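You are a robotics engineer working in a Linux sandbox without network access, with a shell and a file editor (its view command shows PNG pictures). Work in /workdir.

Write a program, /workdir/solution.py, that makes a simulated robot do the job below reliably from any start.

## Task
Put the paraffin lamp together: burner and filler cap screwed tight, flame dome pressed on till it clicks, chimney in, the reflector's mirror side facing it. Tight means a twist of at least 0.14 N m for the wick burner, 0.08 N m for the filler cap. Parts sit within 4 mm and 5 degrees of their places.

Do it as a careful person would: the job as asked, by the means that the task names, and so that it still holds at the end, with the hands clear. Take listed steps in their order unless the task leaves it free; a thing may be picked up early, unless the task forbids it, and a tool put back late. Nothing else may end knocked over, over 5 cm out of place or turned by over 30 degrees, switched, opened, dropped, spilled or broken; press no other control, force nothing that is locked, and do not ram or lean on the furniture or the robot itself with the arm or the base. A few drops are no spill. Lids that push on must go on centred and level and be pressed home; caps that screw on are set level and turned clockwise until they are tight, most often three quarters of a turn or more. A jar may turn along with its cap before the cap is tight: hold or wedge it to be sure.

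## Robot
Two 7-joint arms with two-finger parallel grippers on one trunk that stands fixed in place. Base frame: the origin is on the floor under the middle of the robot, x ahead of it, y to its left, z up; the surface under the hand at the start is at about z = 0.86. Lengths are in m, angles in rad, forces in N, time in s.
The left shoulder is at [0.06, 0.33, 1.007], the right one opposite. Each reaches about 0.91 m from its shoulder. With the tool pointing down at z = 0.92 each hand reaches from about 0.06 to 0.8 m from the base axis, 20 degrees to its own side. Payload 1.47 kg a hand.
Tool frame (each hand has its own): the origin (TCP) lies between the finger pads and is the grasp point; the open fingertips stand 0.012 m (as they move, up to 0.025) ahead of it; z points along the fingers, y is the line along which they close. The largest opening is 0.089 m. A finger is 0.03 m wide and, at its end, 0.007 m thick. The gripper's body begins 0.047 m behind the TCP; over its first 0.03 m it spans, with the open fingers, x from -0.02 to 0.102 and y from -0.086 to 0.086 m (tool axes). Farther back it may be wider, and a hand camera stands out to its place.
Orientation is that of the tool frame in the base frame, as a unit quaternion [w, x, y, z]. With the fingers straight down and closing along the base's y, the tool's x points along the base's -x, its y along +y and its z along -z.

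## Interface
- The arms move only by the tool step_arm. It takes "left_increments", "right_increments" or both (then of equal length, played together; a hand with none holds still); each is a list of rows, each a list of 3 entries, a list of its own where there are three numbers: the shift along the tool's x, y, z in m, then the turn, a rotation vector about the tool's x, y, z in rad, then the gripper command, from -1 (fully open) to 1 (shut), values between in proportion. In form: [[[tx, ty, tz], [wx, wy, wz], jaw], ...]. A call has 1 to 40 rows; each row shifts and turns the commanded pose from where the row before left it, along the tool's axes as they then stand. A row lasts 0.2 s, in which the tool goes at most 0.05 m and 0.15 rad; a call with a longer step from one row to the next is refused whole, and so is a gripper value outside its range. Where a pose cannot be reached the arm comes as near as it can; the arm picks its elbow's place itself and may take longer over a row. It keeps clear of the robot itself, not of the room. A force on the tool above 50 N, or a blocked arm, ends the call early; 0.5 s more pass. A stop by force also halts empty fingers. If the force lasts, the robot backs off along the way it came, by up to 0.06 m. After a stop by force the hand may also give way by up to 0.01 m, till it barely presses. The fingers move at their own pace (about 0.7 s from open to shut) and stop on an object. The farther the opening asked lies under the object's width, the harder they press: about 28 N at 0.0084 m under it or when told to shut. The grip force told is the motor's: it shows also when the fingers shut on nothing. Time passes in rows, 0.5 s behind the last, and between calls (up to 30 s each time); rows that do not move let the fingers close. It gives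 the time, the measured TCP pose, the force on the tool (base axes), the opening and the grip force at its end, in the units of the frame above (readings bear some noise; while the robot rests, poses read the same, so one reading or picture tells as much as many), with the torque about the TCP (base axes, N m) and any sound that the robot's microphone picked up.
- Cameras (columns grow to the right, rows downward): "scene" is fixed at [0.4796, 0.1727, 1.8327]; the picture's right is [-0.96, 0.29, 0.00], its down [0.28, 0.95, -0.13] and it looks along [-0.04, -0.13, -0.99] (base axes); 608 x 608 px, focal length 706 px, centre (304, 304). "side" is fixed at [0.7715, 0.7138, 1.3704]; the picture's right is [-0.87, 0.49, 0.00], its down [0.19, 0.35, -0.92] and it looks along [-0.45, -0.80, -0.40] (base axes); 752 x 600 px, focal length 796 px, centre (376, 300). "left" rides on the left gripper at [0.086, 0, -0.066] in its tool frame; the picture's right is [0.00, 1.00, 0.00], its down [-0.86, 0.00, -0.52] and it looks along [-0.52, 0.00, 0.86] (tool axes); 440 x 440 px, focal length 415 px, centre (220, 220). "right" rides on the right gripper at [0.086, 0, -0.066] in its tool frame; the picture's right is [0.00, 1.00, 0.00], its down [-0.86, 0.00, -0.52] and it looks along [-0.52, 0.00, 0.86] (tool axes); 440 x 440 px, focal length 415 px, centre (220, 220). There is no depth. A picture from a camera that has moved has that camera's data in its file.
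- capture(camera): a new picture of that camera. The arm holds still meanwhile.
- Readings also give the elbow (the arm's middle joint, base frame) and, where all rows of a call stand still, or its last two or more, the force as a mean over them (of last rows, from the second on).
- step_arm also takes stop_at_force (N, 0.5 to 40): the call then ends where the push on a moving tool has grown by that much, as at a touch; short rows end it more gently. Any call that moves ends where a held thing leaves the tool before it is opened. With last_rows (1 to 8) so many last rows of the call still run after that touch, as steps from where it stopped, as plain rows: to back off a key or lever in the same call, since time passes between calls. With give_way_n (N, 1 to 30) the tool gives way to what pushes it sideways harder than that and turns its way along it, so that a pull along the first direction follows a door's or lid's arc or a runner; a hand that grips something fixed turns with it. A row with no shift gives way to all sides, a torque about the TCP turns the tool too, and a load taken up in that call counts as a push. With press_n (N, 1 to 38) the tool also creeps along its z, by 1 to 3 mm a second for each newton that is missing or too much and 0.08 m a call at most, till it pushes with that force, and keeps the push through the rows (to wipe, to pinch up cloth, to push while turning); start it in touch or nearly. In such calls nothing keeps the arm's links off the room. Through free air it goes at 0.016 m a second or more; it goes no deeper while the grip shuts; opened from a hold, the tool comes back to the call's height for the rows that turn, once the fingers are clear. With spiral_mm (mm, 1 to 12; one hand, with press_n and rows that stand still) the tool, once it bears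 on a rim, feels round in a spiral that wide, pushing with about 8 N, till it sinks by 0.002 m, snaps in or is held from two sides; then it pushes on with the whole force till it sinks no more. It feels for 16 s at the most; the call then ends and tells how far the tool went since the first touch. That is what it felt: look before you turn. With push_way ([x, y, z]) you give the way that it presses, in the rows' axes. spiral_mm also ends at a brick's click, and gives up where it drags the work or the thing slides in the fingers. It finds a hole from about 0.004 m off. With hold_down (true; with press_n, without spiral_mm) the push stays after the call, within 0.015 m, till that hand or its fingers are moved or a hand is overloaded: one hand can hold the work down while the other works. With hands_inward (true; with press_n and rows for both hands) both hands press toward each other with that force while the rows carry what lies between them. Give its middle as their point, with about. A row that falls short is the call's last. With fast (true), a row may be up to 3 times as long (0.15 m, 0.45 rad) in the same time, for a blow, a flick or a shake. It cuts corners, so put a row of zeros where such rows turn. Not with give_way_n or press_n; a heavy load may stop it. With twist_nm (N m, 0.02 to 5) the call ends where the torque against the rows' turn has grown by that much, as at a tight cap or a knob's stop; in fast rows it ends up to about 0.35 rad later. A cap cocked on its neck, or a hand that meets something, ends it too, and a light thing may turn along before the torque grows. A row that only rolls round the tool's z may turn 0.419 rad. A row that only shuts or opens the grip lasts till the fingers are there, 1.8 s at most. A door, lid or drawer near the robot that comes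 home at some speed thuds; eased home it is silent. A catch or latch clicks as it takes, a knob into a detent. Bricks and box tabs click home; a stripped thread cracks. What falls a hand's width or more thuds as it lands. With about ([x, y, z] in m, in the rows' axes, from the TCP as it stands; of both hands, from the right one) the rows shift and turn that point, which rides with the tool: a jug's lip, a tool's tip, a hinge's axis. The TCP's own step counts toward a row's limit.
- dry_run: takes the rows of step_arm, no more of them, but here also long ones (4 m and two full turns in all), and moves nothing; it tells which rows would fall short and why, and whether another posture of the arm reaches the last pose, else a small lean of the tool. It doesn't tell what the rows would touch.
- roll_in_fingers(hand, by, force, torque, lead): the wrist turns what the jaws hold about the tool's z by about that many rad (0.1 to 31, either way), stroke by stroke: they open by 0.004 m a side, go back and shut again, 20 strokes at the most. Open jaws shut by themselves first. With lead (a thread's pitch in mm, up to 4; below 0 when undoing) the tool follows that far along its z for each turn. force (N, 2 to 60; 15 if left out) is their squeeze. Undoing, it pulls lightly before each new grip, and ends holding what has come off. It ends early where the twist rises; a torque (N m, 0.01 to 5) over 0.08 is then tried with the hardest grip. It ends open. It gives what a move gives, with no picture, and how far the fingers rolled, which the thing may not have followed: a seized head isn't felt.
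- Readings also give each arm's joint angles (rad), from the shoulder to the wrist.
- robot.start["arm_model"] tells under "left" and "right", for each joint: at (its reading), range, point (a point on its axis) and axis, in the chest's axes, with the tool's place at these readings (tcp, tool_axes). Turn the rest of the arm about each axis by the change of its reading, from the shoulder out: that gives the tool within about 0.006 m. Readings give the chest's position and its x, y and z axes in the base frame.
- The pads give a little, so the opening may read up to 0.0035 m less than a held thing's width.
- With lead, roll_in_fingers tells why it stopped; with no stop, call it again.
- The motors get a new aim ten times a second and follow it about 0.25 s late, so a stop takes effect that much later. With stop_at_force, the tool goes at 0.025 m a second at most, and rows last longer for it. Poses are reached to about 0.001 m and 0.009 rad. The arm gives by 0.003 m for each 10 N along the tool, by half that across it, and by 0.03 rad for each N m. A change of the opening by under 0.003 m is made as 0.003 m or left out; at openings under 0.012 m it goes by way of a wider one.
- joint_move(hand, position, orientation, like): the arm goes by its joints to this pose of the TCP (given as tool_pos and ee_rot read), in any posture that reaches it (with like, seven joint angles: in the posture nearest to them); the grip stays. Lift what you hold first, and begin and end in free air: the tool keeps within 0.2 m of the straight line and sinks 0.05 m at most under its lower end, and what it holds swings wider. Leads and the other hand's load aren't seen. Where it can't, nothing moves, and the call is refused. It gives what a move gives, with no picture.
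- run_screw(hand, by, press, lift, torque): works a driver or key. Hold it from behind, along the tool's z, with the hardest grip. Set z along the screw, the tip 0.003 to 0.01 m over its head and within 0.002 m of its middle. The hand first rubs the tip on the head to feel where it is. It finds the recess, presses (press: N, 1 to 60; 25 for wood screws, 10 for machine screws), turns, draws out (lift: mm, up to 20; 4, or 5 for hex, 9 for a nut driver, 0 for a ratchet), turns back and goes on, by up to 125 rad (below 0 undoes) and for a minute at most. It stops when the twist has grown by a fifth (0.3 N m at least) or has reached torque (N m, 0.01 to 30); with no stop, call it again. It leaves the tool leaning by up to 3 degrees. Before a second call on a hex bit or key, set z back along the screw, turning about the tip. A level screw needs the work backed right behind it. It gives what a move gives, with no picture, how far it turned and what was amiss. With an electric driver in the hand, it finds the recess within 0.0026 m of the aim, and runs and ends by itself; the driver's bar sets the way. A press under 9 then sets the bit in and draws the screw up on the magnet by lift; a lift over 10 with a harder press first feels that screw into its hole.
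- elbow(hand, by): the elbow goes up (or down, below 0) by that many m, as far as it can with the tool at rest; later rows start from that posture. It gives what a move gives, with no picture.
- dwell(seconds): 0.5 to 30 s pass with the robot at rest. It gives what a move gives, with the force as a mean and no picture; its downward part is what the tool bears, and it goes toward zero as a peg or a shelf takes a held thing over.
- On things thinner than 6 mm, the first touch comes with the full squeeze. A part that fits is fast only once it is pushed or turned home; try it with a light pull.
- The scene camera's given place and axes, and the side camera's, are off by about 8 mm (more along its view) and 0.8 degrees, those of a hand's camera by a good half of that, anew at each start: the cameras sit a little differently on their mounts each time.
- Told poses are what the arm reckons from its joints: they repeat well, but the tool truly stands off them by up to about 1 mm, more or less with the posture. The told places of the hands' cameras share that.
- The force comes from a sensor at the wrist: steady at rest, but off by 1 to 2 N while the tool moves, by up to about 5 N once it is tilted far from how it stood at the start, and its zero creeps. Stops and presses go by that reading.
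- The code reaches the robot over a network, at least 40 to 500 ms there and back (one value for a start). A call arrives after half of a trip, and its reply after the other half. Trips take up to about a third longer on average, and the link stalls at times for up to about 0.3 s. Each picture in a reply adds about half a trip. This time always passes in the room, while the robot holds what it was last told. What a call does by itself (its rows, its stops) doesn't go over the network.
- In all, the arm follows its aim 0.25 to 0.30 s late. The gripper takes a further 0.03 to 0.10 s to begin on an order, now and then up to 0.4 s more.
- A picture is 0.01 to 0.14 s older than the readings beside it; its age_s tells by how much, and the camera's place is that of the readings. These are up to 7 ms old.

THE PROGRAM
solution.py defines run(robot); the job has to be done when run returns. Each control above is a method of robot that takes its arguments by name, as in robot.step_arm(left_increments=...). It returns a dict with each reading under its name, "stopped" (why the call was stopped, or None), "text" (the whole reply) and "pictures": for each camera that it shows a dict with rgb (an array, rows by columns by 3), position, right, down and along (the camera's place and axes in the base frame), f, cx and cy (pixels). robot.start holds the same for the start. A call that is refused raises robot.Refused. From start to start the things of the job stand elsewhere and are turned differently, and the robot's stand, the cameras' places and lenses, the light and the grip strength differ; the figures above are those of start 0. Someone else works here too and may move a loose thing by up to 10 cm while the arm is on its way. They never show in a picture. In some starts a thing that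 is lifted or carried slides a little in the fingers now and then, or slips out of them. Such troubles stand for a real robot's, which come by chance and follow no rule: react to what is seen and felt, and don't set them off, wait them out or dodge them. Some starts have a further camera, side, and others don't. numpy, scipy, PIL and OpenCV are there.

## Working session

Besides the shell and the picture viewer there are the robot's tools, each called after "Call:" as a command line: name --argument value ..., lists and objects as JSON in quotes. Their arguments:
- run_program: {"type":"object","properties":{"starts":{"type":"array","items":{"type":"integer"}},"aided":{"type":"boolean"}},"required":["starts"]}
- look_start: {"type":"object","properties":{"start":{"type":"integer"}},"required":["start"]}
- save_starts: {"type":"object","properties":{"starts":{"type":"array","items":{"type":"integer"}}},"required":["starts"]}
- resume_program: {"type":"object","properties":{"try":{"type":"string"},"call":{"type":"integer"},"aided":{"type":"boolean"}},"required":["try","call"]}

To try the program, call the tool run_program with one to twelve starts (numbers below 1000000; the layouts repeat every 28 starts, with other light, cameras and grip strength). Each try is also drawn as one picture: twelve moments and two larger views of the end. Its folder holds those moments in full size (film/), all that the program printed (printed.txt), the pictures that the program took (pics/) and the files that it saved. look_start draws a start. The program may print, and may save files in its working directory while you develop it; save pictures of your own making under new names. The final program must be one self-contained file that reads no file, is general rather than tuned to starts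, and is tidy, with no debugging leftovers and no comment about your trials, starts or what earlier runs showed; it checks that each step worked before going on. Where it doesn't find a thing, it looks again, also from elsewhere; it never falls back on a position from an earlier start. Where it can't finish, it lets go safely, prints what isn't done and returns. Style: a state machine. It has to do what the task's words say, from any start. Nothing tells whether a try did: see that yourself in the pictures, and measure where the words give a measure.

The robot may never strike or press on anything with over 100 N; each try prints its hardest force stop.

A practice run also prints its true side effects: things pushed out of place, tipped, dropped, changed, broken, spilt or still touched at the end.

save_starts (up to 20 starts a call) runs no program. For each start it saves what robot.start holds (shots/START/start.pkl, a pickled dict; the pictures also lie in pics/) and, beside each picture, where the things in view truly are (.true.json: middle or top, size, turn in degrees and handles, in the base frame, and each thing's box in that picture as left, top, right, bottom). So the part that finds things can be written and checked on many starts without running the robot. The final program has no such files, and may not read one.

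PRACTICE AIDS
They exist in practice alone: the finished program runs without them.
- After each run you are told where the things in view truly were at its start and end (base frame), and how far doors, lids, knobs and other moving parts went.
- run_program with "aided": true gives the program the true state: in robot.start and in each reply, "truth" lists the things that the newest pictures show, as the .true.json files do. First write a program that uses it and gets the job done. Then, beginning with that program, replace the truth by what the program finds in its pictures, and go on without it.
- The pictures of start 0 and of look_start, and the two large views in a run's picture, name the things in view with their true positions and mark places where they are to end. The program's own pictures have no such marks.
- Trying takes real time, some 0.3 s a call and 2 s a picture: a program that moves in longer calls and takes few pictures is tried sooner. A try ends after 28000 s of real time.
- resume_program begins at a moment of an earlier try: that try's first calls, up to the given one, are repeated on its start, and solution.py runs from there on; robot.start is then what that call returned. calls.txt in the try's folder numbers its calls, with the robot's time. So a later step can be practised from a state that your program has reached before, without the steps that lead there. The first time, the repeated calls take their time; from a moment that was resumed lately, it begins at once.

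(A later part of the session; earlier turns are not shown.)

```bash
cd /workdir; cat src/50_rig*
```

```text
# --------------------------------------------------------------------------
# Moving the arms
# --------------------------------------------------------------------------

Load = namedtuple("Load", "part grasp")
Move = namedtuple("Move", "cost path joints")


class Rig:
    """The robot's controls and readings, and the room that its arms have."""
    PARKED = {hand: np.array([1.05 * side, -0.55, 0, 1.65, 0, 2.1, 0]) for hand, side in zip(HANDS, (1, -1))}
    TRAVEL_MARGIN = 0.025

    def __init__(self, robot, bench):
        self.robot, self.bench, self.reading = robot, bench, robot.start
        chest = np.array(robot.start["chest position"])
        self.arms = {hand: Arm(robot.start["arm_model"][hand], chest) for hand in HANDS}
        self.posts = [(np.array([-0.03, 0.0]), 0.06, 2.0)] + [(arm.shoulder[:2], 0.09, 1.08) for arm in self.arms.values()]
        self.aim = {hand: self.tool(hand) for hand in HANDS}
        self.jaws = {hand: OPENING for hand in HANDS}
        self.load = {hand: None for hand in HANDS}
        self.clicked = self.settled = False
        self.random = np.random.default_rng(0)

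    # Readings

    def tool(self, hand):
        w, x, y, z = self.reading[f"{hand}_ee_rot"]
        return shift(self.reading[f"{hand}_tool_pos"]) @ turn(Rotation.from_quat([x, y, z, w]).as_rotvec())

    def joints(self, hand):
        return self.arms[hand].signs * self.reading[f"{hand}_joint angles"]

    def width(self, hand):
        return self.reading[f"{hand}_gripper_width"]

    def force(self, hand):
        return np.array(self.reading[f"{hand}_wrist_force"])

    def torque(self, hand):
        return np.array(self.reading[f"{hand}_wrist_torque"])

    def balls(self, hand):
        return np.c_[self.arms[hand].balls(self.joints(hand))[0], Arm.RADII]

    def outline(self, hands):
        """What these arms put in a camera's way: their grippers with their poses, and their balls."""
        return ([(Gripper.at(self.width(hand)), self.tool(hand)) for hand in hands],
                np.vstack([np.zeros((0, 4))] + [self.balls(hand) for hand in hands]))

    def call(self, control, **arguments):
        """Runs a control that moves or waits; tells why it was stopped, if it was."""
        self.reading = getattr(self.robot, control)(**arguments)
        self.settled = control == "dwell"
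        self.clicked |= any(sound in str(self.reading.get("heard")) for sound in ("snap", "click"))
        for hand, load in self.load.items():
            if load and self.width(hand) < max(load.grasp.width - 0.012, 0.2 * load.grasp.width):
                self.unload(hand)
                load.part.pose, self.aim[hand] = None, self.tool(hand)
                raise Trouble(f"the {load.part.name} slipped out")
            if load:
                load.part.pose = self.tool(hand) @ inv(load.grasp.pose)
        return self.reading["stopped"]

    def hold(self, hand, part, width):
        """Notes that the part, where it is now, rides with this hand."""
        self.load[hand], part.held = Load(part, Grasp(inv(part.pose) @ self.tool(hand), width, 0.0)), True

    def unload(self, hand):
        self.load[hand].part.held, self.load[hand] = False, None

    def settle(self):
        if not self.settled:
            self.call("dwell", seconds=0.5)

    # Room

    def room(self, hand, points, skip, within, alone):
        """Distances from points to all that this arm must not touch; alone leaves the other arm out."""
        result = self.bench.distance(points, skip, within)
        for place, radius, top in self.posts:
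            if norm(place - self.arms[hand].shoulder[:2]) > 0:
                result = np.minimum(result, post_distance(points, place, radius, top))
        if not alone:
            other = OTHER[hand]
            balls = self.balls(other)
            squares = (points ** 2).sum(-1)[..., None] + (balls[:, :3] ** 2).sum(1) - 2 * points @ balls[:, :3].T
            result = np.minimum(result, (np.sqrt(np.abs(squares)) - balls[:, 3]).min(-1) - 0.02)
            result = np.minimum(result, Gripper.at(self.width(other)).distance(points, self.tool(other), within + 0.02) - 0.02)
            if self.load[other] and self.load[other].part not in skip:
                part, grasp = self.load[other]
                result = np.minimum(result, part.distance(points, self.tool(other) @ inv(grasp.pose)) - 0.02)
        return result

    def hand_room(self, hand, tools, width, load=None, skip=(), alone=False):
        gripper = Gripper.at(width)
        points, pads = gripper.points, gripper.pads
        if load:
            points = np.vstack([points, carry(inv(load.grasp.pose), load.part.points)])
            pads = np.pad(pads, (0, len(load.part.points)))
        result = (tools[:, 2, :3] @ points.T - pads).min(1) + tools[:, 2, 3] - TABLE
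        above = np.flatnonzero(result > -0.01)
        for batch in np.array_split(above, len(above) // 200 + 1) if len(above) else ():
            result[batch] = (self.room(hand, carry(tools[batch], points), skip, 0.05, alone) - pads).min(1)
        return result

    def arm_room(self, hand, joints, skip=(), alone=False):
        arm = self.arms[hand]
        centres, tools = arm.balls(joints), arm.forward(joints)[0]
        result = (self.room(hand, centres, skip, 0.14, alone) - Arm.RADII).min(1)
        front = carry(tools, np.array([[0, 0, -0.01], [0, 0, -0.08], [0.07, 0, -0.08], [0, 0, -0.17]]))
        to_upper_arm = (norm(front[:, :, None] - centres[:, None, :4], axis=-1) - Arm.RADII[:4]).min((1, 2))
        to_base = post_distance(front, arm.shoulder[:2], 0.09, 1.08).min(1)
        return np.minimum(result, np.minimum(to_upper_arm, to_base) - 0.06)

    def moves(self, hand, paths, width, skip=(), alone=False, margin=1.5 * MM, seeds=None):
        """For each path (straight steps through a few tool poses) the easiest Move, or None."""
        arm, count = self.arms[hand], paths.shape[1]
        spare = np.full(len(paths), 0.05)
        for k in np.roll(np.arange(count), -2):
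            open_paths = np.flatnonzero(spare >= margin)
            spare[open_paths] = np.minimum(spare[open_paths], self.hand_room(hand, paths[open_paths, k], width, None, skip, alone))
        owners = np.flatnonzero(spare >= margin)
        starts = arm.seeds(paths[owners, 0]) if seeds is None else np.tile(seeds, (len(owners), 1, 1))
        owners, joints = np.repeat(owners, starts.shape[1]), starts.reshape(-1, 1, 7)
        costs = 1.5 * np.exp(-(spare[owners] - margin) / 0.005)
        for k in range(count):
            if not len(owners):
                break
            step, good = arm.solve(paths[owners, k], joints[:, -1], 8 if k else 24)
            good &= (np.abs(step - joints[:, -1]).max(1) < 0.7) | (k == 0)
            owners, costs, joints = owners[good], costs[good], np.concatenate([joints, step[:, None]], 1)[good]
            if len(owners):
                room = self.arm_room(hand, joints[:, -1], skip, alone)
                costs += (arm.strain(joints[:, -1]) + np.exp(-np.maximum(room, 0) / 0.02)) / count
                good = room > max(margin, 0.005)
                owners, costs, joints = owners[good], costs[good], joints[good]
        result = [None] * len(paths)
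        for i in np.argsort(-costs):
            result[owners[i]] = Move(costs[i], paths[owners[i]], joints[i, 1:])
        return result

    # Travel through free air

    def exits(self, hand, postures):
        """Postures with the tool drawn back and lifted from where it is in the given ones."""
        arm, ways = self.arms[hand], list(itertools.product((0, 0.06), (0.025, 0.06, 0.1, 0.2)))
        goals = np.vstack([shift(up * UP) @ arm.forward(postures)[0] @ shift(-back * UP) for back, up in ways])
        return arm.solve(goals, np.tile(postures, (len(ways), 1)))[0]

    def route(self, hand, goal, direct):
        """Postures that lead clear of everything to the goal: a lazily checked road map. A load is kept low."""
        arm, start = self.arms[hand], self.joints(hand)

        def room(joints):
            hands = self.hand_room(hand, arm.forward(joints)[0], self.width(hand), self.load[hand])
            return np.minimum(hands, self.arm_room(hand, joints))

        def is_free(joints):
            ramps = at_ends + 0.12 * arm.length(joints[:, None] - ends)
            return room(joints) >= np.minimum(ramps.min(1), self.TRAVEL_MARGIN) - 2 * MM

        def is_open(a, b):
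            line = np.linspace(a, b, int(arm.length(b - a) / 0.008) + 3)[1:-1]
            return all(is_free(line[k::4]).all() for k in (2, 0, 1, 3) if len(line) > k)

        ends = np.array([start, goal])
        at_ends = room(ends)
        if direct and is_open(start, goal):
            return [goal]
        exits = self.exits(hand, np.linspace(start, goal, 4))
        for count in (60, 150, 300):
            shares = np.clip(self.random.uniform(-0.4, 1.4, (count, 1)), 0, 1)
            noise = self.random.normal([0, -0.5, 0, 0, 0, 0.3, 0], 1, (count, 7)) * self.random.uniform(0.05, count / 150, (count, 1))
            nodes = np.vstack([exits, np.clip(start + shares * (goal - start) + noise, Arm.LOW, Arm.HIGH)])
            nodes = np.vstack([ends, nodes[is_free(nodes)]])
            heights = arm.forward(nodes)[0][:, 2, 3] * bool(self.load[hand])
            climbs = 5 * np.maximum(heights - heights[:2].max(), 0)
            lengths, checked = arm.length(nodes[:, None] - nodes) + climbs[:, None] + climbs + 0.15, set()
            lengths[0, 1] = lengths[1, 0] = np.inf
            for _ in range(count):
                total, before = dijkstra(lengths, indices=1, return_predecessors=True)
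                if np.isinf(total[0]):
                    break
                chain = [0]
                while chain[-1] != 1:
                    chain.append(before[chain[-1]])
                for a, b in zip(chain, chain[1:]):
                    if (a, b) not in checked and not is_open(nodes[a], nodes[b]):
                        lengths[a, b] = lengths[b, a] = np.inf
                        break
                    checked.add((a, b))
                else:
                    return nodes[chain[1:]]
        raise Blocked(f"no clear way for the {hand} arm")

    def travel(self, hand, goal):
        """Goes to a posture; where the robot refuses a stretch, another way is sought."""
        for direct in (True, False, False):
            if all(self.hop(hand, self.joints(hand), posture) for posture in self.route(hand, goal, direct)):
                return
        raise Blocked(f"the {hand} arm refused a move")

    def hop(self, hand, start, goal, splits=3):
        """One straight move of the joints, in halves if it bulges too much; tells whether the robot made it."""
        arm, middle = self.arms[hand], (start + goal) / 2
        tools = arm.forward(np.linspace(start, goal, 9))[0]
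        places, orientation = tools[:, :3, 3], np.roll(Rotation.from_matrix(tools[-1, :3, :3]).as_quat(), 1)
        bulge = norm(places - np.linspace(places[0], places[-1], 9), axis=1).max()
        sag = places[[0, -1], 2].min() - places[:, 2].min()
        if not splits or (bulge < 0.1 and sag < 0.03 and np.abs(goal - start).max() < 2.5):
            with contextlib.suppress(self.robot.Refused):
                stopped = self.call("joint_move", hand=hand, position=places[-1].tolist(),
                                    orientation=orientation.tolist(), like=(arm.signs * goal).tolist())
                self.aim[hand] = self.tool(hand) if stopped else tools[-1]
                if stopped:
                    raise Trouble(f"the {hand} arm was stopped: {stopped}")
                return True
        return splits > 0 and self.hop(hand, start, middle, splits - 1) and self.hop(hand, middle, goal, splits - 1)

    def is_parked(self, hand):
        return np.abs(self.joints(hand) - self.PARKED[hand]).max() < 0.4

    def park(self, hand):
        """Takes an arm out of the way; if it is hemmed in, the other one goes first and this one feels its way out."""
        if self.is_parked(hand):
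            return
        try:
            self.travel(hand, self.PARKED[hand])
        except Blocked:
            self.travel(OTHER[hand], self.PARKED[OTHER[hand]])
            self.slide(hand, shift(0.015 * UP) @ self.aim[hand] @ shift(-0.015 * UP), guard=4)
            self.travel(hand, self.PARKED[hand])

    def come_to(self, hand, posture, opening):
        """Parks the other arm unless it holds something, and brings this one to a posture."""
        if not self.load[OTHER[hand]]:
            self.park(OTHER[hand])
        self.grip(hand, opening)
        self.travel(hand, posture)

    # Straight moves and the fingers

    def rows(self, hand, rows, **options):
        """Runs rows of (shift, turn, opening); tells why they were stopped, if they were."""
        goal, increments = self.aim[hand], []
        for offset, vector, opening in rows:
            goal = goal @ shift(offset) @ turn(vector)
            increments.append([[*map(float, offset)], [*map(float, vector)], float(1 - 2 * opening / OPENING)])
        self.jaws[hand] = rows[-1][2]
        try:
            stopped = self.call("step_arm", **{f"{hand}_increments": increments}, **options)
        except self.robot.Refused as refusal:
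            raise Trouble(f"the {hand} arm refused a move: {refusal}") from refusal
        self.aim[hand] = self.tool(hand) if stopped else goal
        return stopped

    def slide(self, hand, goal, stride=0.012, guard=None, swivel=0.06):
        """Goes straight to a pose. With a guard (N) it tells whether a touch ended the move."""
        start = self.aim[hand]
        span = max(norm(goal[:3, 3] - start[:3, 3]) / stride, norm(rotation_vector(inv(start) @ goal)) / swivel)
        poses = [between(start, goal, share) for share in np.linspace(0, 1, min(int(span), 39) + 2)]
        steps = [inv(a) @ b for a, b in zip(poses, poses[1:])]
        rows = [(step[:3, 3], rotation_vector(step), self.jaws[hand]) for step in steps]
        stopped = self.rows(hand, rows, **({"stop_at_force": guard} if guard else {}))
        if "left the tool" in str(stopped) and not self.load[hand]:
            return self.slide(hand, goal, stride, guard, swivel)
        if not guard and (stopped or norm(self.tool(hand)[:3, 3] - goal[:3, 3]) > 0.008):
            raise Trouble(f"the {hand} hand did not get through: {stopped}")
        if stopped:
            way = (goal - start)[:3, 3]
            self.aim[hand] = between(start, goal, (self.tool(hand) - start)[:3, 3] @ way / (way @ way))
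        return bool(stopped)

    def grip(self, hand, opening):
        opening = float(np.clip(opening, 0, OPENING))
        if abs(opening - self.jaws[hand]) > 0.5 * MM:
            self.rows(hand, [(STILL, STILL, opening)])

    def easing(self, hand, opening):
        """Rows that take any push and twist off the tool and then open the fingers."""
        step = inv(self.aim[hand]) @ self.tool(hand)
        return [(step[:3, 3], rotation_vector(step), self.jaws[hand]), (STILL, STILL, opening)]

    def relax(self, hand, opening):
        self.rows(hand, self.easing(hand, opening))

    def wind(self, hand, push, span, twist):
        """Grips, pushes, and rolls clockwise until the twist has grown by that much; tells how far it rolled."""
        count, middle = int(np.ceil(span / 0.15)), self.aim[hand] @ yaw(span / 2)
        rows = [(STILL, STILL, 0), (push, STILL, 0)] + [(STILL, span / count * UP, 0)] * count
        if self.rows(hand, rows, twist_nm=twist):
            return span / 2 + rotation_vector(inv(middle) @ self.tool(hand))[2]
        return span

    def wind_back(self, hand, goal, opening):
        """Lets go, and rolls anticlockwise to a pose on the same axis."""
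        angle = (rotation_vector(inv(goal) @ self.tool(hand))[2] + 0.5) % (2 * np.pi) - 0.5
        count, rest = int(abs(angle) / 0.3) + 1, inv(self.tool(hand) @ yaw(-angle)) @ goal
        self.rows(hand, self.easing(hand, opening) + [(STILL, -angle / count * UP, opening)] * count
                  + [(rest[:3, 3], rotation_vector(rest), opening)])


def post_distance(points, place, radius, top):
    aside = np.hypot(points[..., 0] - place[0], points[..., 1] - place[1]) - radius
    return np.hypot(np.maximum(aside, 0), np.maximum(points[..., 2] - top, 0)) + np.minimum(aside, 0) * (points[..., 2] < top)
```

```bash
cd /workdir; cat src/15_grip* src/20_sh* src/30_b*
```

```text
# --------------------------------------------------------------------------
# The robot's build
# --------------------------------------------------------------------------

OPENING = 0.0888


def fingertip(width):
    """How far the fingertips stand ahead of the TCP at this opening."""
    return np.sqrt(0.055 ** 2 - (width / 2 - 0.0089) ** 2) - 0.030


class Gripper(Thing):
    """The hand at one opening, in the tool frame; pads is the extra room that each point needs."""
    made = {}

    def __init__(self, width):
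        fingers, links = [], []
        for side in (np.eye(4), yaw(np.pi)):
            tip = side @ shift(0, width / 2, fingertip(width))
            fingers += [Block((-15.5, 15.5), (0, 7), (-40, 0), tip), Block((-11, 11), (6, 12), (-46, -9), tip)]
            links += [Block((-8, 8), (-7, 7), (-52, 0), tip @ shift(0, 0.008, -0.040) @ turn(0.85, 0, 0))]
        palm = [Block((-24, 24), (-48, 48), (-90, -47)), Block((-33, 33), (-42, 42), (-155, -90)),
                Block((-56, -30), (-16, 16), (-120, -80)), Block((76, 112), (-14, 14), (-99, -64)),
                Block((0, 64), (-6, 6), (-6, 6), shift(0.035, 0, -0.127) @ pitch(-0.61))]
        super().__init__("gripper", fingers + links + palm)
        groups = [(fingers, 0.012, 0.0), (links, 0.018, 0.003), (palm, 0.028, 0.005)]
        clouds = [(body.surface(spacing), pad) for bodies, spacing, pad in groups for body in bodies]
        self.points = np.vstack([points for points, _ in clouds])
        self.pads = np.concatenate([np.full(len(points), pad) for points, pad in clouds])

    @classmethod
    def at(cls, width):
        key = round(np.clip(width, 0, OPENING) / MM)
        if key not in cls.made:
            cls.made[key] = cls(key * MM)
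        return cls.made[key]


class Arm:
    """The kinematics of one arm, for many postures at once; signs undo the mirroring of the left arm."""
    LOW = np.array([-2.8, -1.3, -2.8, 0.45, -2.8, -1.3, -2.75])
    HIGH = np.array([2.8, 1.8, 2.8, 2.5, 2.8, 2.35, 2.75])
    LEVERS = np.array([0.6, 0.6, 0.4, 0.5, 0.3, 0.3, 0.12])
    SEEDS = np.array([[0, 0.3, 0, 1.5, 0, 1.2, 0], [0.7, 0.5, -0.9, 1.5, 1.2, 1.0, 0],
                      [-0.7, 0.5, 0.9, 1.5, -1.2, 1.0, 0], [0, 0.2, 0, 1.0, 0, -0.7, 0]])
    RADII = np.array([0.075, 0.075, 0.085, 0.09, 0.07, 0.06, 0.055, 0.055, 0.07, 0.055, 0.046, 0.044, 0.044])

    def __init__(self, model, chest):
        self.signs = np.where(np.arange(7) % 2, 1, np.sign(model["axis"][0][2]))
        self.zero = self.signs * model["at"]
        self.points, self.axes = np.array(model["point"]) + chest, unit(self.signs[:, None] * model["axis"])
        self.tool = shift(np.array(model["tcp"]) + chest)
        self.tool[:3, :3] = Rotation.from_matrix(np.transpose(model["tool_axes"])).as_matrix()
        self.shoulder = self.points[0]
        self.cross = np.array([[[0, -z, y], [z, 0, -x], [-y, x, 0]] for x, y, z in self.axes])

    def forward(self, joints):
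        """Tool poses, and the points and axes of the joints."""
        angles = (np.atleast_2d(joints) - self.zero)[..., None, None]
        turns = np.eye(3) + np.sin(angles) * self.cross + (1 - np.cos(angles)) * (self.cross @ self.cross)
        pose = np.tile(np.eye(4), (len(angles), 1, 1))
        points, axes = np.empty((2, len(angles), 7, 3))
        for i in range(7):
            points[:, i] = pose[:, :3, :3] @ self.points[i] + pose[:, :3, 3]
            axes[:, i] = pose[:, :3, :3] @ self.axes[i]
            pose[:, :3, :3] = pose[:, :3, :3] @ turns[:, i]
            pose[:, :3, 3] = points[:, i] - pose[:, :3, :3] @ self.points[i]
        return pose @ self.tool, points, axes

    def jacobian(self, joints):
        tools, points, axes = self.forward(joints)
        return tools, np.concatenate([np.cross(axes, tools[:, None, :3, 3] - points), 0.3 * axes], 2).swapaxes(1, 2)

    def seeds(self, goals):
        wrists = goals[:, :3, 3] - 0.2 * goals[:, :3, 2] - self.shoulder
        seeds = np.tile(self.SEEDS, (len(goals), 1, 1))
        seeds[..., 0] += np.arctan2(wrists[:, 1:2], wrists[:, :1])
        return seeds

    def solve(self, goals, seeds, steps=24):
        """Postures near the seeds that put the tool at the goals, and which of them do."""
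        joints = np.array(seeds, float)
        for _ in range(steps):
            tools, jacobian = self.jacobian(joints)
            dots = tools[:, :3, :2].swapaxes(1, 2) @ goals[:, :3, :2]
            roll = np.arctan2(dots[:, 1, 0] - dots[:, 0, 1], dots[:, 0, 0] + dots[:, 1, 1])
            twist = np.cross(tools[:, :3, 2], goals[:, :3, 2]) + roll[:, None] * tools[:, :3, 2]
            error = np.c_[goals[:, :3, 3] - tools[:, :3, 3], 0.3 * twist]
            damped = jacobian @ jacobian.swapaxes(1, 2) + 1e-4 * np.eye(6)
            joints[:, 6] += roll
            error[:, 3:] -= 0.3 * roll[:, None] * tools[:, :3, 2]
            step = (jacobian.swapaxes(1, 2) @ np.linalg.solve(damped, error[..., None]))[..., 0]
            joints += step / np.maximum(1, np.abs(step).max(1, keepdims=True) / 0.4)
            joints[:, :6] = np.clip(joints[:, :6], self.LOW[:6], self.HIGH[:6])
        joints[:, 6] = (joints[:, 6] + np.pi) % (2 * np.pi) - np.pi
        reached = np.abs(self.forward(joints)[0] - goals).max((1, 2)) < 1e-3
        return joints, reached & (np.abs(joints[:, 6]) < self.HIGH[6])

    def strain(self, joints):
        """How awkward postures are: near a joint's stop, twisted, or close to losing a direction."""
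        near_stops = np.exp((self.LOW - joints) / 0.25) + np.exp((joints - self.HIGH) / 0.25)
        agility = np.linalg.svd(self.jacobian(joints)[1], compute_uv=False)[:, -1]
        return 0.6 * near_stops.sum(1) + 0.06 * (joints[:, [2, 4]] ** 2).sum(1) + (0.03 / agility) ** 2

    def balls(self, joints):
        """Centres of the balls that cover the arm from its shoulder to the gripper."""
        tools, points, axes = self.forward(joints)
        shoulder, upper, elbow, wrist, flange = (points[:, i] for i in (1, 2, 3, 4, 6))
        forearm = [wrist - along * axes[:, 4] for along in (0.27, 0.2, 0.135, 0.07, 0.0)]
        hand = [tools[:, :3, 3] - back * tools[:, :3, 2] for back in (0.255, 0.215, 0.175)]
        bend = (wrist + hand[0]) / 2
        return np.stack([(2 * shoulder + upper) / 3, (shoulder + 2 * upper) / 3, upper, elbow, *forearm, bend, *hand], 1)

    def length(self, change):
        """About how far a change of the joints sweeps the hand."""
        return norm(change * self.LEVERS, axis=-1)
# --------------------------------------------------------------------------
# The lamp: shapes in mm, each part's frame at its foot with z up its axis
# --------------------------------------------------------------------------

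BOARD_TOP = TABLE + 12 * MM
TANK_TOP = 54.7 * MM
STAND = shift(0.081, 0.155, 0)
FILLER = shift(0, -0.058, 0)
SOCKET = shift(0.062, 0, 0)
PITCH = 2 * MM
PICK_GAP, DROP_GAP = 14 * MM, 7 * MM

Grasp = namedtuple("Grasp", "pose width cost")
Thread = namedtuple("Thread", "tip needed aim")


class Part(Thing):
    """A loose part of the lamp.

    size: its width as a patch of colour; tilts: the ways it can rest, as (degrees, directions to try);
    steady: the tilts in which it may be set down; seat: its final pose on its host;
    travel: how much higher it stands until it is fastened; hint: where to look first when it is missing.
    """

    def __init__(self, name, bodies, *, colour, size, tilts, steady, grasps, host, seat, travel=0.0, thread=None,
                 clicks=False, spins=circle(24), **more):
        super().__init__(name, bodies, **more)
        self.colour, self.size, self.host, self.seat, self.travel = colour, size, host, seat, travel
        self.thread, self.clicks, self.spins, self.is_round = thread, clicks, spins, len(spins) > 1
        self.skin = np.vstack([body.surface(4 * MM) for body in bodies])
        self.grasps = [grasp for grasp in grasps if self.admits(grasp)]
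        self.rests = [self.resting(yaw(way) @ pitch(np.radians(tilt))) for tilt, ways in tilts for way in circle(ways)]
        self.steady = [self.resting(yaw(way) @ pitch(np.radians(tilt)))
                       for tilt in steady for way in circle(8 if tilt % 180 else 1)]
        self.lost = self.mounted = self.fastened = self.done = False
        self.hint = None

    def place(self):
        """Where it belongs as the lamp stands now."""
        return shift(0, 0, 0 if self.fastened else self.travel) @ self.host.pose @ self.seat

    def resting(self, attitude):
        """The pose in this attitude with the middle over the origin and the lowest point level with it."""
        return shift(*-self.centre(attitude)[:2], -carry(attitude, self.skin)[:, 2].min()) @ attitude

    def leans(self):
        """Poses in which it might lean on something."""
        angles = itertools.product(circle(24), np.radians(np.arange(15, 166, 15)), circle(1 if self.is_round else 14))
        return [self.resting(yaw(way) @ pitch(tilt) @ yaw(spin)) for way, tilt, spin in angles
                if self.is_round or abs(tilt - np.pi / 2) < 0.6]

    def admits(self, grasp):
        """Whether the hand can come to this grasp without brushing the part."""
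        stages = [(grasp.width, 0.0, -1 * MM)] + [(grasp.width + DROP_GAP, back, 1 * MM) for back in (0, 0.02, 0.04)]
        for width, back, margin in stages:
            gripper = Gripper.at(width)
            points = carry(grasp.pose @ shift(0, 0, -back), gripper.points)
            if (self.distance(points, np.eye(4), guards=False) - gripper.pads).min() < margin:
                return False
        return True

    def respun(self, pose):
        """The same pose of a round part, spun about its axis so that its y is level."""
        if not self.is_round or abs(pose[2, 2]) > 0.998:
            return pose
        return pose @ yaw(np.arctan2(pose[2, 1], pose[2, 0]))

    def misfit(self, pose, goal):
        """How far a pose is from a goal: sideways, in height, and in angle."""
        offset = pose[:3, 3] - goal[:3, 3]
        angle = angle_between(pose[:3, 2], goal[:3, 2]) if self.is_round else norm(rotation_vector(inv(goal) @ pose))
        return norm(offset[:2]), offset[2], angle


def band_grasps(low, high, radius, floor, top, belly, cost=0.0):
    """Grasps across a round band (all in mm), with the tool leaning any way against the axis, or a little beside it.

    The fingertips stay above floor, or, coming from the foot, below top; in some of the grasps
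    they also stay short of belly, where the table is when the part lies on its side.
    """
    line = np.outer(np.linspace(low, high, 9), UP) * MM
    tips = grid(0.035, MM, np.eye(3)[::2]) + line[4]
    grasps = {}
    for degrees, aside in [(degrees, 0) for degrees in range(-150, 151, 15)] + [(0, -8), (0, 8)]:
        lean = np.radians(degrees)
        axes = pitch(np.pi - lean)
        across, _, along = np.moveaxis((line - tips[:, None]) @ axes[:3, :3], -1, 0)
        inset = np.minimum(0.015 - np.abs(across), np.minimum(-along, 0.036 + along))
        hold = np.clip(inset / 0.008, 0, 1).mean(1) - 3 * np.hypot(across[:, 4] - aside * MM, along[:, 4] + 0.012)
        corners = (tips[:, None] + np.outer([-0.0155, 0.0155], axes[:3, 0])) / MM
        for spare, reach in itertools.product((0, 4), (np.inf, belly - 2.5)):
            if abs(lean) < 1.6:
                allowed = corners[..., 2].min(1) >= floor + spare
            else:
                allowed = corners[..., 2].max(1) <= top - 2.5 - spare
            allowed &= (np.sign(lean) * corners[..., 0]).max(1) <= reach
            best = np.where(allowed, hold, -1).argmax()
            if allowed[best] and inset[best].max() > 3 * MM:
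                pose = shift(tips[best]) @ axes @ shift(0, 0, -fingertip(2 * radius * MM))
                grasps[lean, best] = Grasp(pose, 2 * radius * MM, cost + 1.5 * (1 - hold[best]) + 0.1 * abs(aside))
    return list(grasps.values())


def disc_grasps(centre, thickness, depth, skews, cost):
    """Grasps on the faces of an upright disc, from its top and its sides, with the tips this far from its centre."""
    grasps = []
    for place, skew, flip in itertools.product(np.radians(np.arange(-90, 91, 15)), skews, (0, np.pi)):
        pinch = centre @ turn(place, 0, 0) @ shift(0, 0, depth + 0.008)
        tool = pinch @ turn(np.pi + skew, 0, 0) @ yaw(np.pi / 2 + flip) @ shift(0, 0, 0.008 - fingertip(thickness))
        grasps.append(Grasp(tool, thickness, cost + 0.2 * abs(place) + 0.3 * abs(skew)))
    return grasps


def stem_grasps(width, heights, cost):
    """Grasps on the edges of a flat stem, from its front and its back, with the tips at or beyond its middle."""
    return [Grasp(shift(0, 0, height) @ pitch(side) @ yaw(flip) @ shift(0, 0, beyond - fingertip(width)),
                  width, cost - 100 * beyond - 20 * height)
            for height in heights for side in (-np.pi / 2, np.pi / 2) for flip in (0, np.pi)
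            for beyond in np.array([-0.6, 0.3, 1.2, 2, 4, 8]) * MM]


def make_board():
    plate = Block((-120, 120), (-220, 220), (-12, 0), lines=lambda a, b: min(a[2], b[2]) > -1)
    return Thing("board", [plate, Block((-14.3, 14.3), (-22.4, 22.4), (0, 28), STAND)])


def make_tank():
    return Thing("tank", [
        Lathe([(0, 0), (79.7, 0), (79.7, 46.3), (71.6, 54.7), (0, 54.7)], (1, 2, 3), (1,)),
        Lathe([(0, 54), (16.5, 54), (16.5, 66.7), (14.4, 68.5), (0, 68.5)], (3,), (1,)),
        Lathe([(0, 54), (9.3, 54), (9.3, 66.7), (6.9, 68.5), (0, 68.5)], (3,), (1,), FILLER),
        Block((-5.3, 5.3), (-13.3, 13.3), (54.7, 80.7), SOCKET)])


def make_parts(tank):
    """The parts in the order in which they go on."""
    on_tank, on_burner = shift(0, 0, TANK_TOP), shift(0, 0, 31 * MM)
    burner = Part(
        "wick burner",
        [Lathe([(0, 14), (18.4, 14), (18.4, 0), (21.1, 0), (21.1, 21), (28.8, 27.3), (28.8, 43), (26.5, 43),
                (26.5, 31), (13.5, 31), (13.5, 38), (5.9, 38), (5.9, 49), (3.8, 49), (3.8, 53), (0, 53)],
               (2, 3, 5, 6, 7, 9, 10, 14), (3, 4, 5, 11))],
        guards=[Lathe([(20, 9), (34.5, 9), (34.5, 23.3), (20, 23.3)])], colour="brass", size=0.05,
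        tilts=[(0, 1), (22, 8), (75, 16), (158, 8)], steady=[0, 75, 158],
        grasps=band_grasps(27.3, 43, 28.8, 25.5, 50, 28.8),
        host=tank, seat=on_tank, travel=6.7 * MM, thread=Thread(30 * MM, 0.14, 0.28))
    cap = Part(
        "filler cap", [Lathe([(0, 14), (10.8, 14), (10.8, 0), (13.3, 0), (13.3, 17.7), (0, 18)], (2, 3, 4), (3,))],
        colour="brass", size=0.025, tilts=[(0, 1), (31, 8), (90, 12), (149, 8), (180, 1)], steady=[0, 90, 180],
        grasps=band_grasps(0, 18, 13.3, 2.5, 18, 13.3),
        host=tank, seat=FILLER @ on_tank, travel=5.6 * MM, thread=Thread(7 * MM, 0.08, 0.16))
    dome = Part(
        "flame dome",
        [Lathe([(14.8, 0), (16.5, 0), (16.5, 21), (14.4, 26.8), (7, 30), (7, 28), (13, 25), (14.8, 20)],
               (0, 1, 3, 4), (1, 2))],
        colour="pale", size=0.03, tilts=[(0, 1), (26, 8), (90, 16), (154, 8), (180, 1)], steady=[0, 90, 180],
        grasps=band_grasps(0, 20, 16.5, 12, 30, 16.5) + band_grasps(0, 20, 16.5, 2.5, 30, 16.5),
        host=burner, seat=on_burner, travel=2 * MM, clicks=True)
    chimney = Part(
        "chimney",
        [Lathe([(22, 0), (24.9, 0), (24.9, 18.5), (29.2, 40), (29.5, 55), (18.9, 100.5), (18.4, 165),
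                (15.4, 165), (15.9, 100), (26.5, 55), (26.2, 40), (22, 18.5)], (1, 6, 7), (1, 2, 3, 4, 5))],
        glass=True, colour="pale", size=0.05, tilts=[(0, 1), (96, 36)], steady=[0, 96],
        grasps=(band_grasps(104, 132, 18.8, 101, 175, 21) + band_grasps(132, 162, 18.5, 101, 175, 18.5, 0.3)
                + band_grasps(40, 56, 29.4, 22, 175, 29.4, 0.2) + band_grasps(0, 8, 24.9, 0, 175, 24.9, 2.0)),
        host=burner, seat=on_burner)
    reflector = Part(
        "reflector",
        [Block((-2, 2), (-9.8, 9.8), (0, 122)),
         Lathe([(0, 2), (18, 3), (36, 6), (51.8, 11), (49.1, 11.7), (0, 11.7)], (3, 4), (1, 2),
               shift(0, 0, 0.105) @ pitch(-np.pi / 2), weight=0.3)],
        colour="red", size=0.09, tilts=[(90, 24), (-90, 24)], steady=[90, -90], spins=[0.0],
        grasps=(disc_grasps(shift(-4.8 * MM, 0, 0.105), 13.7 * MM, -6 * MM, [0], 0.0)
                + disc_grasps(shift(-8.2 * MM, 0, 0.105), 7 * MM, 24 * MM, [-0.5, 0, 0.5], 2.0)
                + stem_grasps(19.6 * MM, (0.005, 0.02, 0.035), 3.0)),
        host=tank, seat=SOCKET @ on_tank)
    return [burner, cap, dome, chimney, reflector]
# --------------------------------------------------------------------------
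# What stands on the table
# --------------------------------------------------------------------------

class Clutter:
    """Things that are not the lamp's: columns on the table, which pictures of bare ground carve down."""
    CELL = 0.01
    CORNER = np.array([0.15, -0.8, TABLE + 0.005])

    def __init__(self):
        self.cells = self.CORNER + self.CELL * np.moveaxis(np.mgrid[:100, :160, :25], 0, -1)
        self.empty = np.zeros(self.cells.shape[:3], bool)
        self.edge, self.field = None, np.ones((1, 1, 1))

    def carve(self, view, bare):
        pixels = view.project(self.cells.reshape(len(self.cells), -1, 3))
        self.empty |= (view.shows(pixels) & (sample(bare.astype(np.float32), pixels) > 0.9)).reshape(self.empty.shape)

    def rebuild(self, known, trust=1.0):
        """Works out the distances anew. With full trust the columns may overhang; with less they count as lower."""
        ground = self.cells[:, :, 0]
        if self.edge is None:
            rows = self.empty[:, 55:105, 0]
            self.edge = self.CORNER[0] + self.CELL * np.median(rows.argmax(0))
        heights = np.cumprod(~self.empty, axis=2).sum(2) * (ground[..., 0] > self.edge + 0.02)
        for thing in known:
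            heights[thing.distance(ground + 0.007 * UP) < 0.02] = 0
        heights = ndimage.grey_opening(heights, 2)
        solid = np.arange(45) < trust * heights[..., None]
        if trust == 1:
            solid = ndimage.binary_dilation(solid, iterations=6, mask=np.pad(~self.empty, ((0, 0), (0, 0), (0, 20))))
        self.field = self.CELL * (ndimage.distance_transform_edt(~solid) - 1.2) - 0.01 * solid

    def distance(self, points):
        exact = (points - self.CORNER) / self.CELL
        index = np.clip(exact + 0.5, 0, np.array(self.field.shape) - 1).astype(int)
        return self.field[index[..., 0], index[..., 1], index[..., 2]] + np.maximum(-exact[..., 0], 0) * self.CELL


class Bench:
    """The things on the table. While it is wary, a part whose place is not known may stand anywhere."""

    def __init__(self):
        self.board, self.tank = make_board(), make_tank()
        self.parts, self.clutter, self.wary = make_parts(self.tank), Clutter(), True

    def things(self, skip=()):
        """The things whose places are known."""
        return [t for t in (self.board, self.tank, *self.parts) if t.pose is not None and t not in skip]

    def move_tank(self, pose):
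        self.tank.pose = pose
        for part in self.parts:
            if part.mounted:
                part.pose = part.place()

    def stands(self, part):
        """The pose of the reflector in its stand on the board; the other parts have none."""
        return [] if part.is_round else [self.board.pose @ STAND]

    def distance(self, points, skip=(), within=0.05):
        result = np.minimum(points[..., 2] - TABLE, self.clutter.distance(points))
        if self.wary:
            top = BOARD_TOP + 2 * max((part.radius for part in self.parts if part.pose is None), default=0)
            result = np.minimum(result, np.maximum(points[..., 2] - top, 0.3 - points[..., 0]))
        for thing in nearby([t for t in self.things(skip) if not t.held], points, within):
            result = np.minimum(result, thing.distance(points, within=within))
        return result

    def support(self, places, overhang=0.0):
        """The height of the top that carries something at these places."""
        flat = places * [1, 1, 0]
        on_board = self.board.distance(flat + (BOARD_TOP - 0.006) * UP) < overhang - 0.005
        on_tank = norm((flat - self.tank.pose[:3, 3])[..., :2], axis=-1) < 0.075
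        return np.where(on_tank, BOARD_TOP + TANK_TOP, np.where(on_board, BOARD_TOP, TABLE))

    def free_spots(self, part):
        """Level places with room for the part to be set down, the roomiest first and well apart."""
        places = grid(0.4, 0.02) + [0.42, 0, 0]
        places = places[(places[:, 0] > self.clutter.edge + 0.05 + part.radius) & (places[:, 0] < 0.62)]
        around = places[:, None] + grid(part.radius + 0.02, 0.01)
        heights = self.support(around, 0.005)
        places[:, 2] = heights[:, 0]
        places = places[(np.ptp(heights, axis=1) == 0) & (heights[:, 0] <= BOARD_TOP)]
        room = np.min([self.clutter.distance(places + 0.03 * UP)]
                      + [thing.distance(places + 0.03 * UP) for thing in self.things([part, self.board])], axis=0)
        merit = np.minimum(room, 0.13) - 0.1 * norm((places - self.tank.pose[:3, 3] + [0.1, 0, 0])[:, :2], axis=1)
        spots = []
        for i in np.argsort(-merit):
            if room[i] > part.radius + 0.02 and all(norm(places[i] - spot) > 0.11 for spot in spots):
                spots.append(places[i])
        return spots[:5]


def nearby(things, points, within):
    """The things that may lie within a distance of any of the points."""
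    flat = points.reshape(-1, 3)
    low, high = flat.min(0), flat.max(0)
    return [t for t in things if norm(t.centre() - np.clip(t.centre(), low, high)) < t.radius + within]
```

```bash
cd /workdir; cat src/55_eyes*
```

```text
# --------------------------------------------------------------------------
# Looking
# --------------------------------------------------------------------------

class Eyes:
    """Takes the pictures and keeps the places of the things up to date."""
    LEVEL = np.array([[0.0, 0, 1, 0], [-1, 0, 0, 0], [0, -1, 0, 0], [0, 0, 0, 1]])

    def __init__(self, rig, bench):
        self.rig, self.bench, self.palettes, self.lenses = rig, bench, {}, {}
        self.dead_ends, self.doubted, self.last_seen = {part: [] for part in bench.parts}, STILL, {}
        self.mounts = {hand: Estimate([5 * MM, 5 * MM, 9 * MM] + [0.008] * 3) for hand in HANDS}
        self.mounts["scene"] = Estimate([8 * MM, 8 * MM, 15 * MM] + [0.014] * 3)

    def look(self, camera):
        rig = self.rig
        rig.settle()
        view = View(rig.robot.capture(camera=camera)["pictures"][camera], self.mounts[camera], *rig.outline(HANDS))
        if camera in HANDS:
            self.lenses[camera] = inv(rig.tool(camera)) @ view.told
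        if camera in self.palettes:
            self.sort(camera, view)
        return view

    def sort(self, camera, view):
        view.masks = self.palettes[camera].sort(view, self.bench.board)
        self.bench.clutter.carve(view, view.masks["bare"])

    def visit(self, thing, pose, distance, earlier=(), hands=HANDS, slopes=(40, 55, 70), lower=0.0):
        """With a hand's camera, takes the picture of a thing that adds most to the earlier views."""
        rig, middle, others = self.rig, thing.centre(pose) - lower * UP, self.bench.things([thing])
        stations = list(itertools.product(circle(16), np.radians(slopes), (1, 1.3, 1.7)))
        cameras = np.array([shift(middle) @ yaw(way) @ pitch(slope) @ self.LEVEL @ yaw(roll)
                            @ shift(0, 0.05 * far * distance, -far * distance)
                            for way, slope, far in stations for roll in circle(4)])
        costs, known = np.repeat([1.5 * far for *_, far in stations], 4), np.zeros((6, 6))
        for view in earlier:
            apart = np.arccos(np.clip(cameras[:, :3, 2] @ unit(middle - view.eye), -1, 1))
            costs += 2 * np.exp(-(apart / 0.7) ** 2) + 10 * (apart < 0.35)
            costs += np.exp(-(norm(rotation_vector(inv(view.pose) @ cameras), axis=1) / 1.2) ** 2)
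            known += insight(thing, pose, view.eye, view.hands, view.balls, others)
        choices = []
        for hand in hands:
            busy = [other for other in HANDS if rig.load[other]]
            tools = cameras @ inv(self.lenses[hand] @ self.mounts[hand].pose)
            moves = rig.moves(hand, tools[:, None], OPENING, alone=not busy, margin=0.03)
            efforts = [move.cost + 0.7 * rig.arms[hand].length(move.joints[0] - rig.joints(hand)) if move else np.inf
                       for move in moves] + costs + 0.35 * (not rig.is_parked(OTHER[hand]))
            for i in efforts.reshape(-1, 4).argmin(1) + 4 * np.arange(len(stations)):
                if efforts[i] < efforts.min() + 5:
                    news = insight(thing, pose, cameras[i, :3, 3], *rig.outline(busy), others)
                    choices.append((efforts[i] + 3 * np.log(doubt(known + news)), hand, moves[i].joints[0]))
        for _, hand, joints in sorted(choices, key=lambda choice: choice[0])[:4]:
            with contextlib.suppress(Blocked):
                rig.come_to(hand, joints, OPENING)
                return self.look(hand)
        raise Blocked("no hand can get a view")

    # The tank and the cameras

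    def find_tank(self):
        """Finds the tank and its board in whichever picture shows them."""
        board, tank = self.bench.board, self.bench.tank
        views = {camera: self.look(camera) for camera in ("scene", *HANDS)}
        for view in views.values():
            across = int(0.12 / view.pixel_size(view.ground(view.middle, BOARD_TOP + TANK_TOP)[0]))
            red = cv2.blur(red_pixels(view).astype(np.float32), (across, across))
            place = view.ground(np.unravel_index(red.argmax(), red.shape)[::-1], BOARD_TOP + TANK_TOP)[0] - TANK_TOP * UP
            seen = locate(tank, [Guess(shift(place) @ yaw(a), grid(0.03, 0.003), 0.003, FLAT) for a in circle(36)], [view])
            if red.max() > 0.3 and seen.agreement > 0.7 * tank.sure:
                tank.pose = seen.pose
                guesses = [Guess(tank.pose @ yaw(a), grid(0.1, 0.008), 0.008, FLAT) for a in circle(120)]
                board.pose = locate(board, guesses, [view], [tank]).pose
                return views["scene"]
        raise Trouble("the tank is not to be seen")

    def calibrate(self):
        """Finds the tank, and from views all round it how each camera sits on its mount."""
        board, tank = self.bench.board, self.bench.tank
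        views = {"scene": [self.find_tank()], "left": [], "right": []}
        for hand in HANDS:
            for _ in range(4):
                views[hand].append(self.visit(tank, tank.pose, 0.32, views[hand], [hand], (45, 60, 80)))
        every = sum(views.values(), [])
        for view in every:
            guesses = [Guess(shift(depth * view.pose[:3, 2]) @ tank.pose, grid(0.04, 0.003, view.pose[:3, :2].T), 0.003,
                             [0.01] * 3 + [0.02] * 3) for depth in np.arange(-3, 4) * 8 * MM]
            error = tank.pose @ inv(locate(tank, guesses, [view], keep=3).pose)
            view.slack.change = np.r_[carry(error, view.eye)[0] - view.eye, rotation_vector(error)]
            view.update()
        subjects = {thing: Estimate(FLAT, thing.pose, thing.pose) for thing in (tank, board)}
        for looseness in (30, 2, 1, 1):
            for view in every:
                view.slack.sigma = looseness * View.SLACK
            fit(subjects, every, [tank, board], cameras=["slack", "mount"])
            tank.pose, board.pose = subjects[tank].pose, subjects[board].pose
        if any(norm(view.slack.change[:3]) > 4 * MM or sighting(tank, tank.pose, [view]).agreement < 0.7 * tank.sure
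               for view in every):
            raise Trouble("the pictures of the tank do not fit together")
        for camera, own in views.items():
            self.palettes[camera] = Palette(own, self.bench)
            for view in own:
                self.sort(camera, view)

    def follow(self, thing, views):
        """Where the tank or the board is now; it is searched for if it has been moved."""
        near = [Guess(thing.pose, grid(0.006, 0.002), 0.002, FLAT)]
        seen = locate(thing, near, views, self.bench.things())
        if seen.agreement < 0.9 * thing.sure:
            far = [Guess(thing.pose @ yaw(a), grid(0.13, 0.004), 0.004, FLAT) for a in np.linspace(-0.8, 0.8, 9)]
            seen = max(seen, locate(thing, far, views), key=lambda s: s.evidence)
        if seen.agreement < 0.5 * thing.sure:
            raise Trouble(f"the {thing.name} is not where it was")
        return seen.pose

    # Loose parts

    def survey(self, wanted):
        """Checks the known places in the scene picture and finds the wanted parts whose places are not known."""
        bench = self.bench
        scene = self.look("scene")
        tank, board = (self.follow(thing, [scene]) for thing in (bench.tank, bench.board))
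        if norm(bench.tank.cloud(tank) - bench.tank.cloud(), axis=1).max() > 0.008:
            bench.move_tank(tank)
        if norm(bench.board.cloud(board) - bench.board.cloud(), axis=1).max() > 0.008:
            bench.board.pose = board
        for part in wanted:
            if not (part.lost or part.mounted or part.pose is None or self.is_still_there(part, scene)):
                part.hint, part.lost = part.pose, True
            if part.lost:
                part.pose, part.lost, part.mounted = None, False, False
        for part in sorted(wanted, key=lambda part: (part.is_round, -part.radius)):
            if part.pose is not None or self.find(part, scene):
                self.last_seen[part] = scene

    def is_still_there(self, part, view):
        guess = Guess(part.pose, grid(0.004, 0.001), 0.001, [2 * MM, 2 * MM, 0, 0, 0, 0])
        hidden = view.hidden(part.cloud(), self.bench.things([part])).mean() > 0.7
        return hidden or locate(part, [guess], [view], self.bench.things()).agreement > 0.2

    def homes(self, part):
        """Guesses for the part in its stand, and where it was last seen or carried."""
        return [Guess(pose, grid(0.006, 0.002), 0.002, FREE if part.is_round else SLOTTED, pose)
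                for pose in [part.hint, *self.bench.stands(part)] if pose is not None]

    def clues(self, part, view):
        """Masks of where the part may be: what has changed since this camera last saw it, and its colour."""
        before = self.last_seen.get(part)
        if before and before.mount is view.mount:
            change = cv2.GaussianBlur(tints(view) - tints(before), (0, 0), 1) * [1, 3, 0.6]
            yield norm(change - np.median(change, axis=(0, 1)), axis=2) > 0.17
        yield view.masks[part.colour]

    def candidates(self, part, view):
        """Poses in which the part may be, the likeliest first: its homes, and what this view hints at."""
        bench = self.bench
        yield from (guess.pose for guess in self.homes(part))
        for mask in self.clues(part, view):
            ranked = []
            for strength, place in patches(part, view, mask, bench)[:12]:
                guesses = resting_guesses(part.rests, place, bench, part.radius / 2 + 0.004, 0.003)
                seen = locate(part, guesses, [view], bench.things(), keep=2)
                share = sample(mask.astype(np.float32), view.project(part.cloud(seen.pose))[None]).mean()
                if self.is_fresh(part, seen.pose):
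                    ranked.append((seen.evidence * min(share / 0.4, 1) * (0.1 + strength), seen.pose))
            yield from (pose for _, pose in sorted(ranked, key=lambda entry: -entry[0])[:3])

    def is_fresh(self, part, pose):
        return all(norm(part.centre(pose) - place) > 0.025 for place in self.dead_ends[part])

    def find(self, part, view):
        """Looks closely at the likely places until one turns out to hold the part."""
        self.bench.clutter.rebuild(self.bench.things())
        for pose in self.candidates(part, view):
            with contextlib.suppress(Blocked):
                if self.is_fresh(part, pose) and self.inspect(part, pose):
                    self.dead_ends[part].clear()
                    return True
            self.dead_ends[part].append(part.centre(pose))
        return False

    def search(self, part):
        """Looks over the table with the hands' cameras."""
        for y, x in itertools.product((0, 0.3, -0.3), (0.4, 0.7)):
            with contextlib.suppress(Blocked):
                if self.find(part, self.visit(part, shift(x, y, BOARD_TOP), 0.4, slopes=(50, 65, 80))):
                    return True
        self.dead_ends[part].clear()
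        return False

    def inspect(self, part, pose):
        """Takes views of a likely place, the closer the nearer it is to the board; tells whether they show the part."""
        bench, views, place = self.bench, [], part.centre(pose)
        others, guesses = bench.things([part]), resting_guesses(part.rests, place, bench, 0.022, 0.002)
        guesses += [guess for guess in self.homes(part) if norm(part.centre(guess.pose) - place) < 0.05]
        distance = max(0.17 + 1.2 * part.radius, min(0.05 + 1.5 * bench.board.distance(place[None])[0], 0.35))
        for count in range(4):
            views.append(self.visit(part, pose, distance, views))
            if count == 2:
                guesses += resting_guesses(part.leans(), place, bench, 0.015 + part.radius / 4, 0.001 + part.radius / 25)
            seen = locate(part, guesses, views, others, keep=6 + 3 * count)
            if seen.agreement < part.sure / 2:
                return False
            if count:
                loose = Estimate(FREE, seen.pose, shift(part.centre(seen.pose)))
                estimate = seen.estimate if np.array_equal(seen.estimate.sigma, SLOTTED) else loose
                fit({part: estimate}, views, others, (3, 2), ["slack"])
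                if self.shows(part, estimate.pose, views):
                    part.pose = part.respun(estimate.pose)
                    return True
        return False

    def shows(self, part, pose, views):
        """Whether the part stands out in this pose, in the last view and in two more than speak against it."""
        others = self.bench.things([part])
        shares = np.array([sighting(part, pose, [view], others).agreement for view in views])
        clear = shares > part.sure - 0.07
        outline, colour = np.transpose([standing_out(part, pose, view, others) for view in views])[:, clear]
        return (clear[-1] and clear.sum() - (shares < 0.6 * part.sure).sum() >= 2
                and outline.mean() > 0.13 and colour.mean() > -0.2)

    def confirm(self, part, hand):
        """How far the part stands from its known place, as this hand's camera sees it; None if it is gone.

        A place at which the part was found again after such a doubt is not doubted twice.
        """
        guess = Guess(part.pose, grid(0.012, 0.001), 0.001, [3 * MM, 3 * MM, 0.3 * MM, 0.01, 0.01, 0.02])
        seen = locate(part, [guess], [self.look(hand)], self.bench.things())
        offset = part.centre(seen.pose) - part.centre()
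        if seen.agreement > 0.7 * part.sure and norm(offset) < 8 * MM:
            return offset
        doubted, self.doubted = self.doubted, part.centre()
        return STILL if norm(doubted - self.doubted) < 4 * MM else None

    # Parts at the lamp

    def measure(self, part, guesses, views, host):
        """Fits the part and what it goes onto in the same pictures, so that the cameras' errors cancel."""
        bench = self.bench
        base = bench.board if host is bench.board else bench.tank
        if base is bench.tank:
            bench.move_tank(self.follow(base, views))
        for view in views:
            view.slack.sigma = 4 * View.SLACK
        subjects = {thing: Estimate([2 * MM, 2 * MM, 0, 0, 0, 0.02], thing.pose, thing.pose) for thing in (base, host)}
        fit(subjects, views, bench.things(), cameras=["slack"])
        expected = Guess(part.pose, layers(grid(0.004, 0.001), UP, 2 * MM), 0.001, CALM)
        seen = locate(part, [expected] + guesses, views, bench.things(), keep=20)
        subjects[part], part.pose = seen.estimate, seen.pose
        fit(subjects, views, bench.things(), (3, 2), ["slack"])
        if base is bench.tank:
            bench.move_tank(subjects[base].pose)
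        for thing, estimate in subjects.items():
            thing.pose = estimate.pose
        return sighting(part, part.pose, views, bench.things()).agreement

    def gauge(self, part, guesses, views, host, **outlook):
        """Adds views until the part is measured beyond doubt; the more there are, the fewer edges need to show."""
        expected = part.pose
        for count in range(4):
            views.append(self.visit(part, expected, 0.2 + part.radius, views, **outlook))
            if count and self.measure(part, guesses, views, host) > part.sure - 0.05 * (count - 1):
                return True
            part.pose = expected
        return False

    def measure_load(self, hand, host):
        """Measures the held part over its goal, with the own camera and from several sides with the other hand's."""
        rig, views = self.rig, [self.look(hand)]
        (part, grasp), tool = rig.load[hand], rig.tool(hand)
        pinch = tool @ shift(0, 0, fingertip(grasp.width) - 0.008)
        slides = layers(grid(0.024, 0.0015, tool[:3, :3:2].T), tool[:3, 1], 1.5 * MM)
        guesses = [Guess(pinch @ pitch(angle) @ inv(pinch) @ part.pose, slides, 0.0015, SLIPPED, tool,
                         1.05 + abs(angle) * (0.03 / part.radius) ** 2) for angle in np.radians(np.arange(-32, 33, 4))]
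        if not self.gauge(part, guesses, views, host, hands=[OTHER[hand]], slopes=(20, 35, 50), lower=part.radius / 2):
            raise Trouble(f"the {part.name} is not to be made out in the fingers")
        rig.hold(hand, part, grasp.width)

    def measure_seated(self, part):
        """Measures a part that has been let go in its seat; tells whether it was seen there."""
        home = part.host.pose @ part.seat
        guesses = [Guess(shift(0, 0, height) @ home, grid(0.006, 0.001), 0.001, FREE, handicap=1.1)
                   for height in np.arange(7) * 2 * MM]
        return self.gauge(part, guesses, [], part.host, slopes=(30, 45))
```

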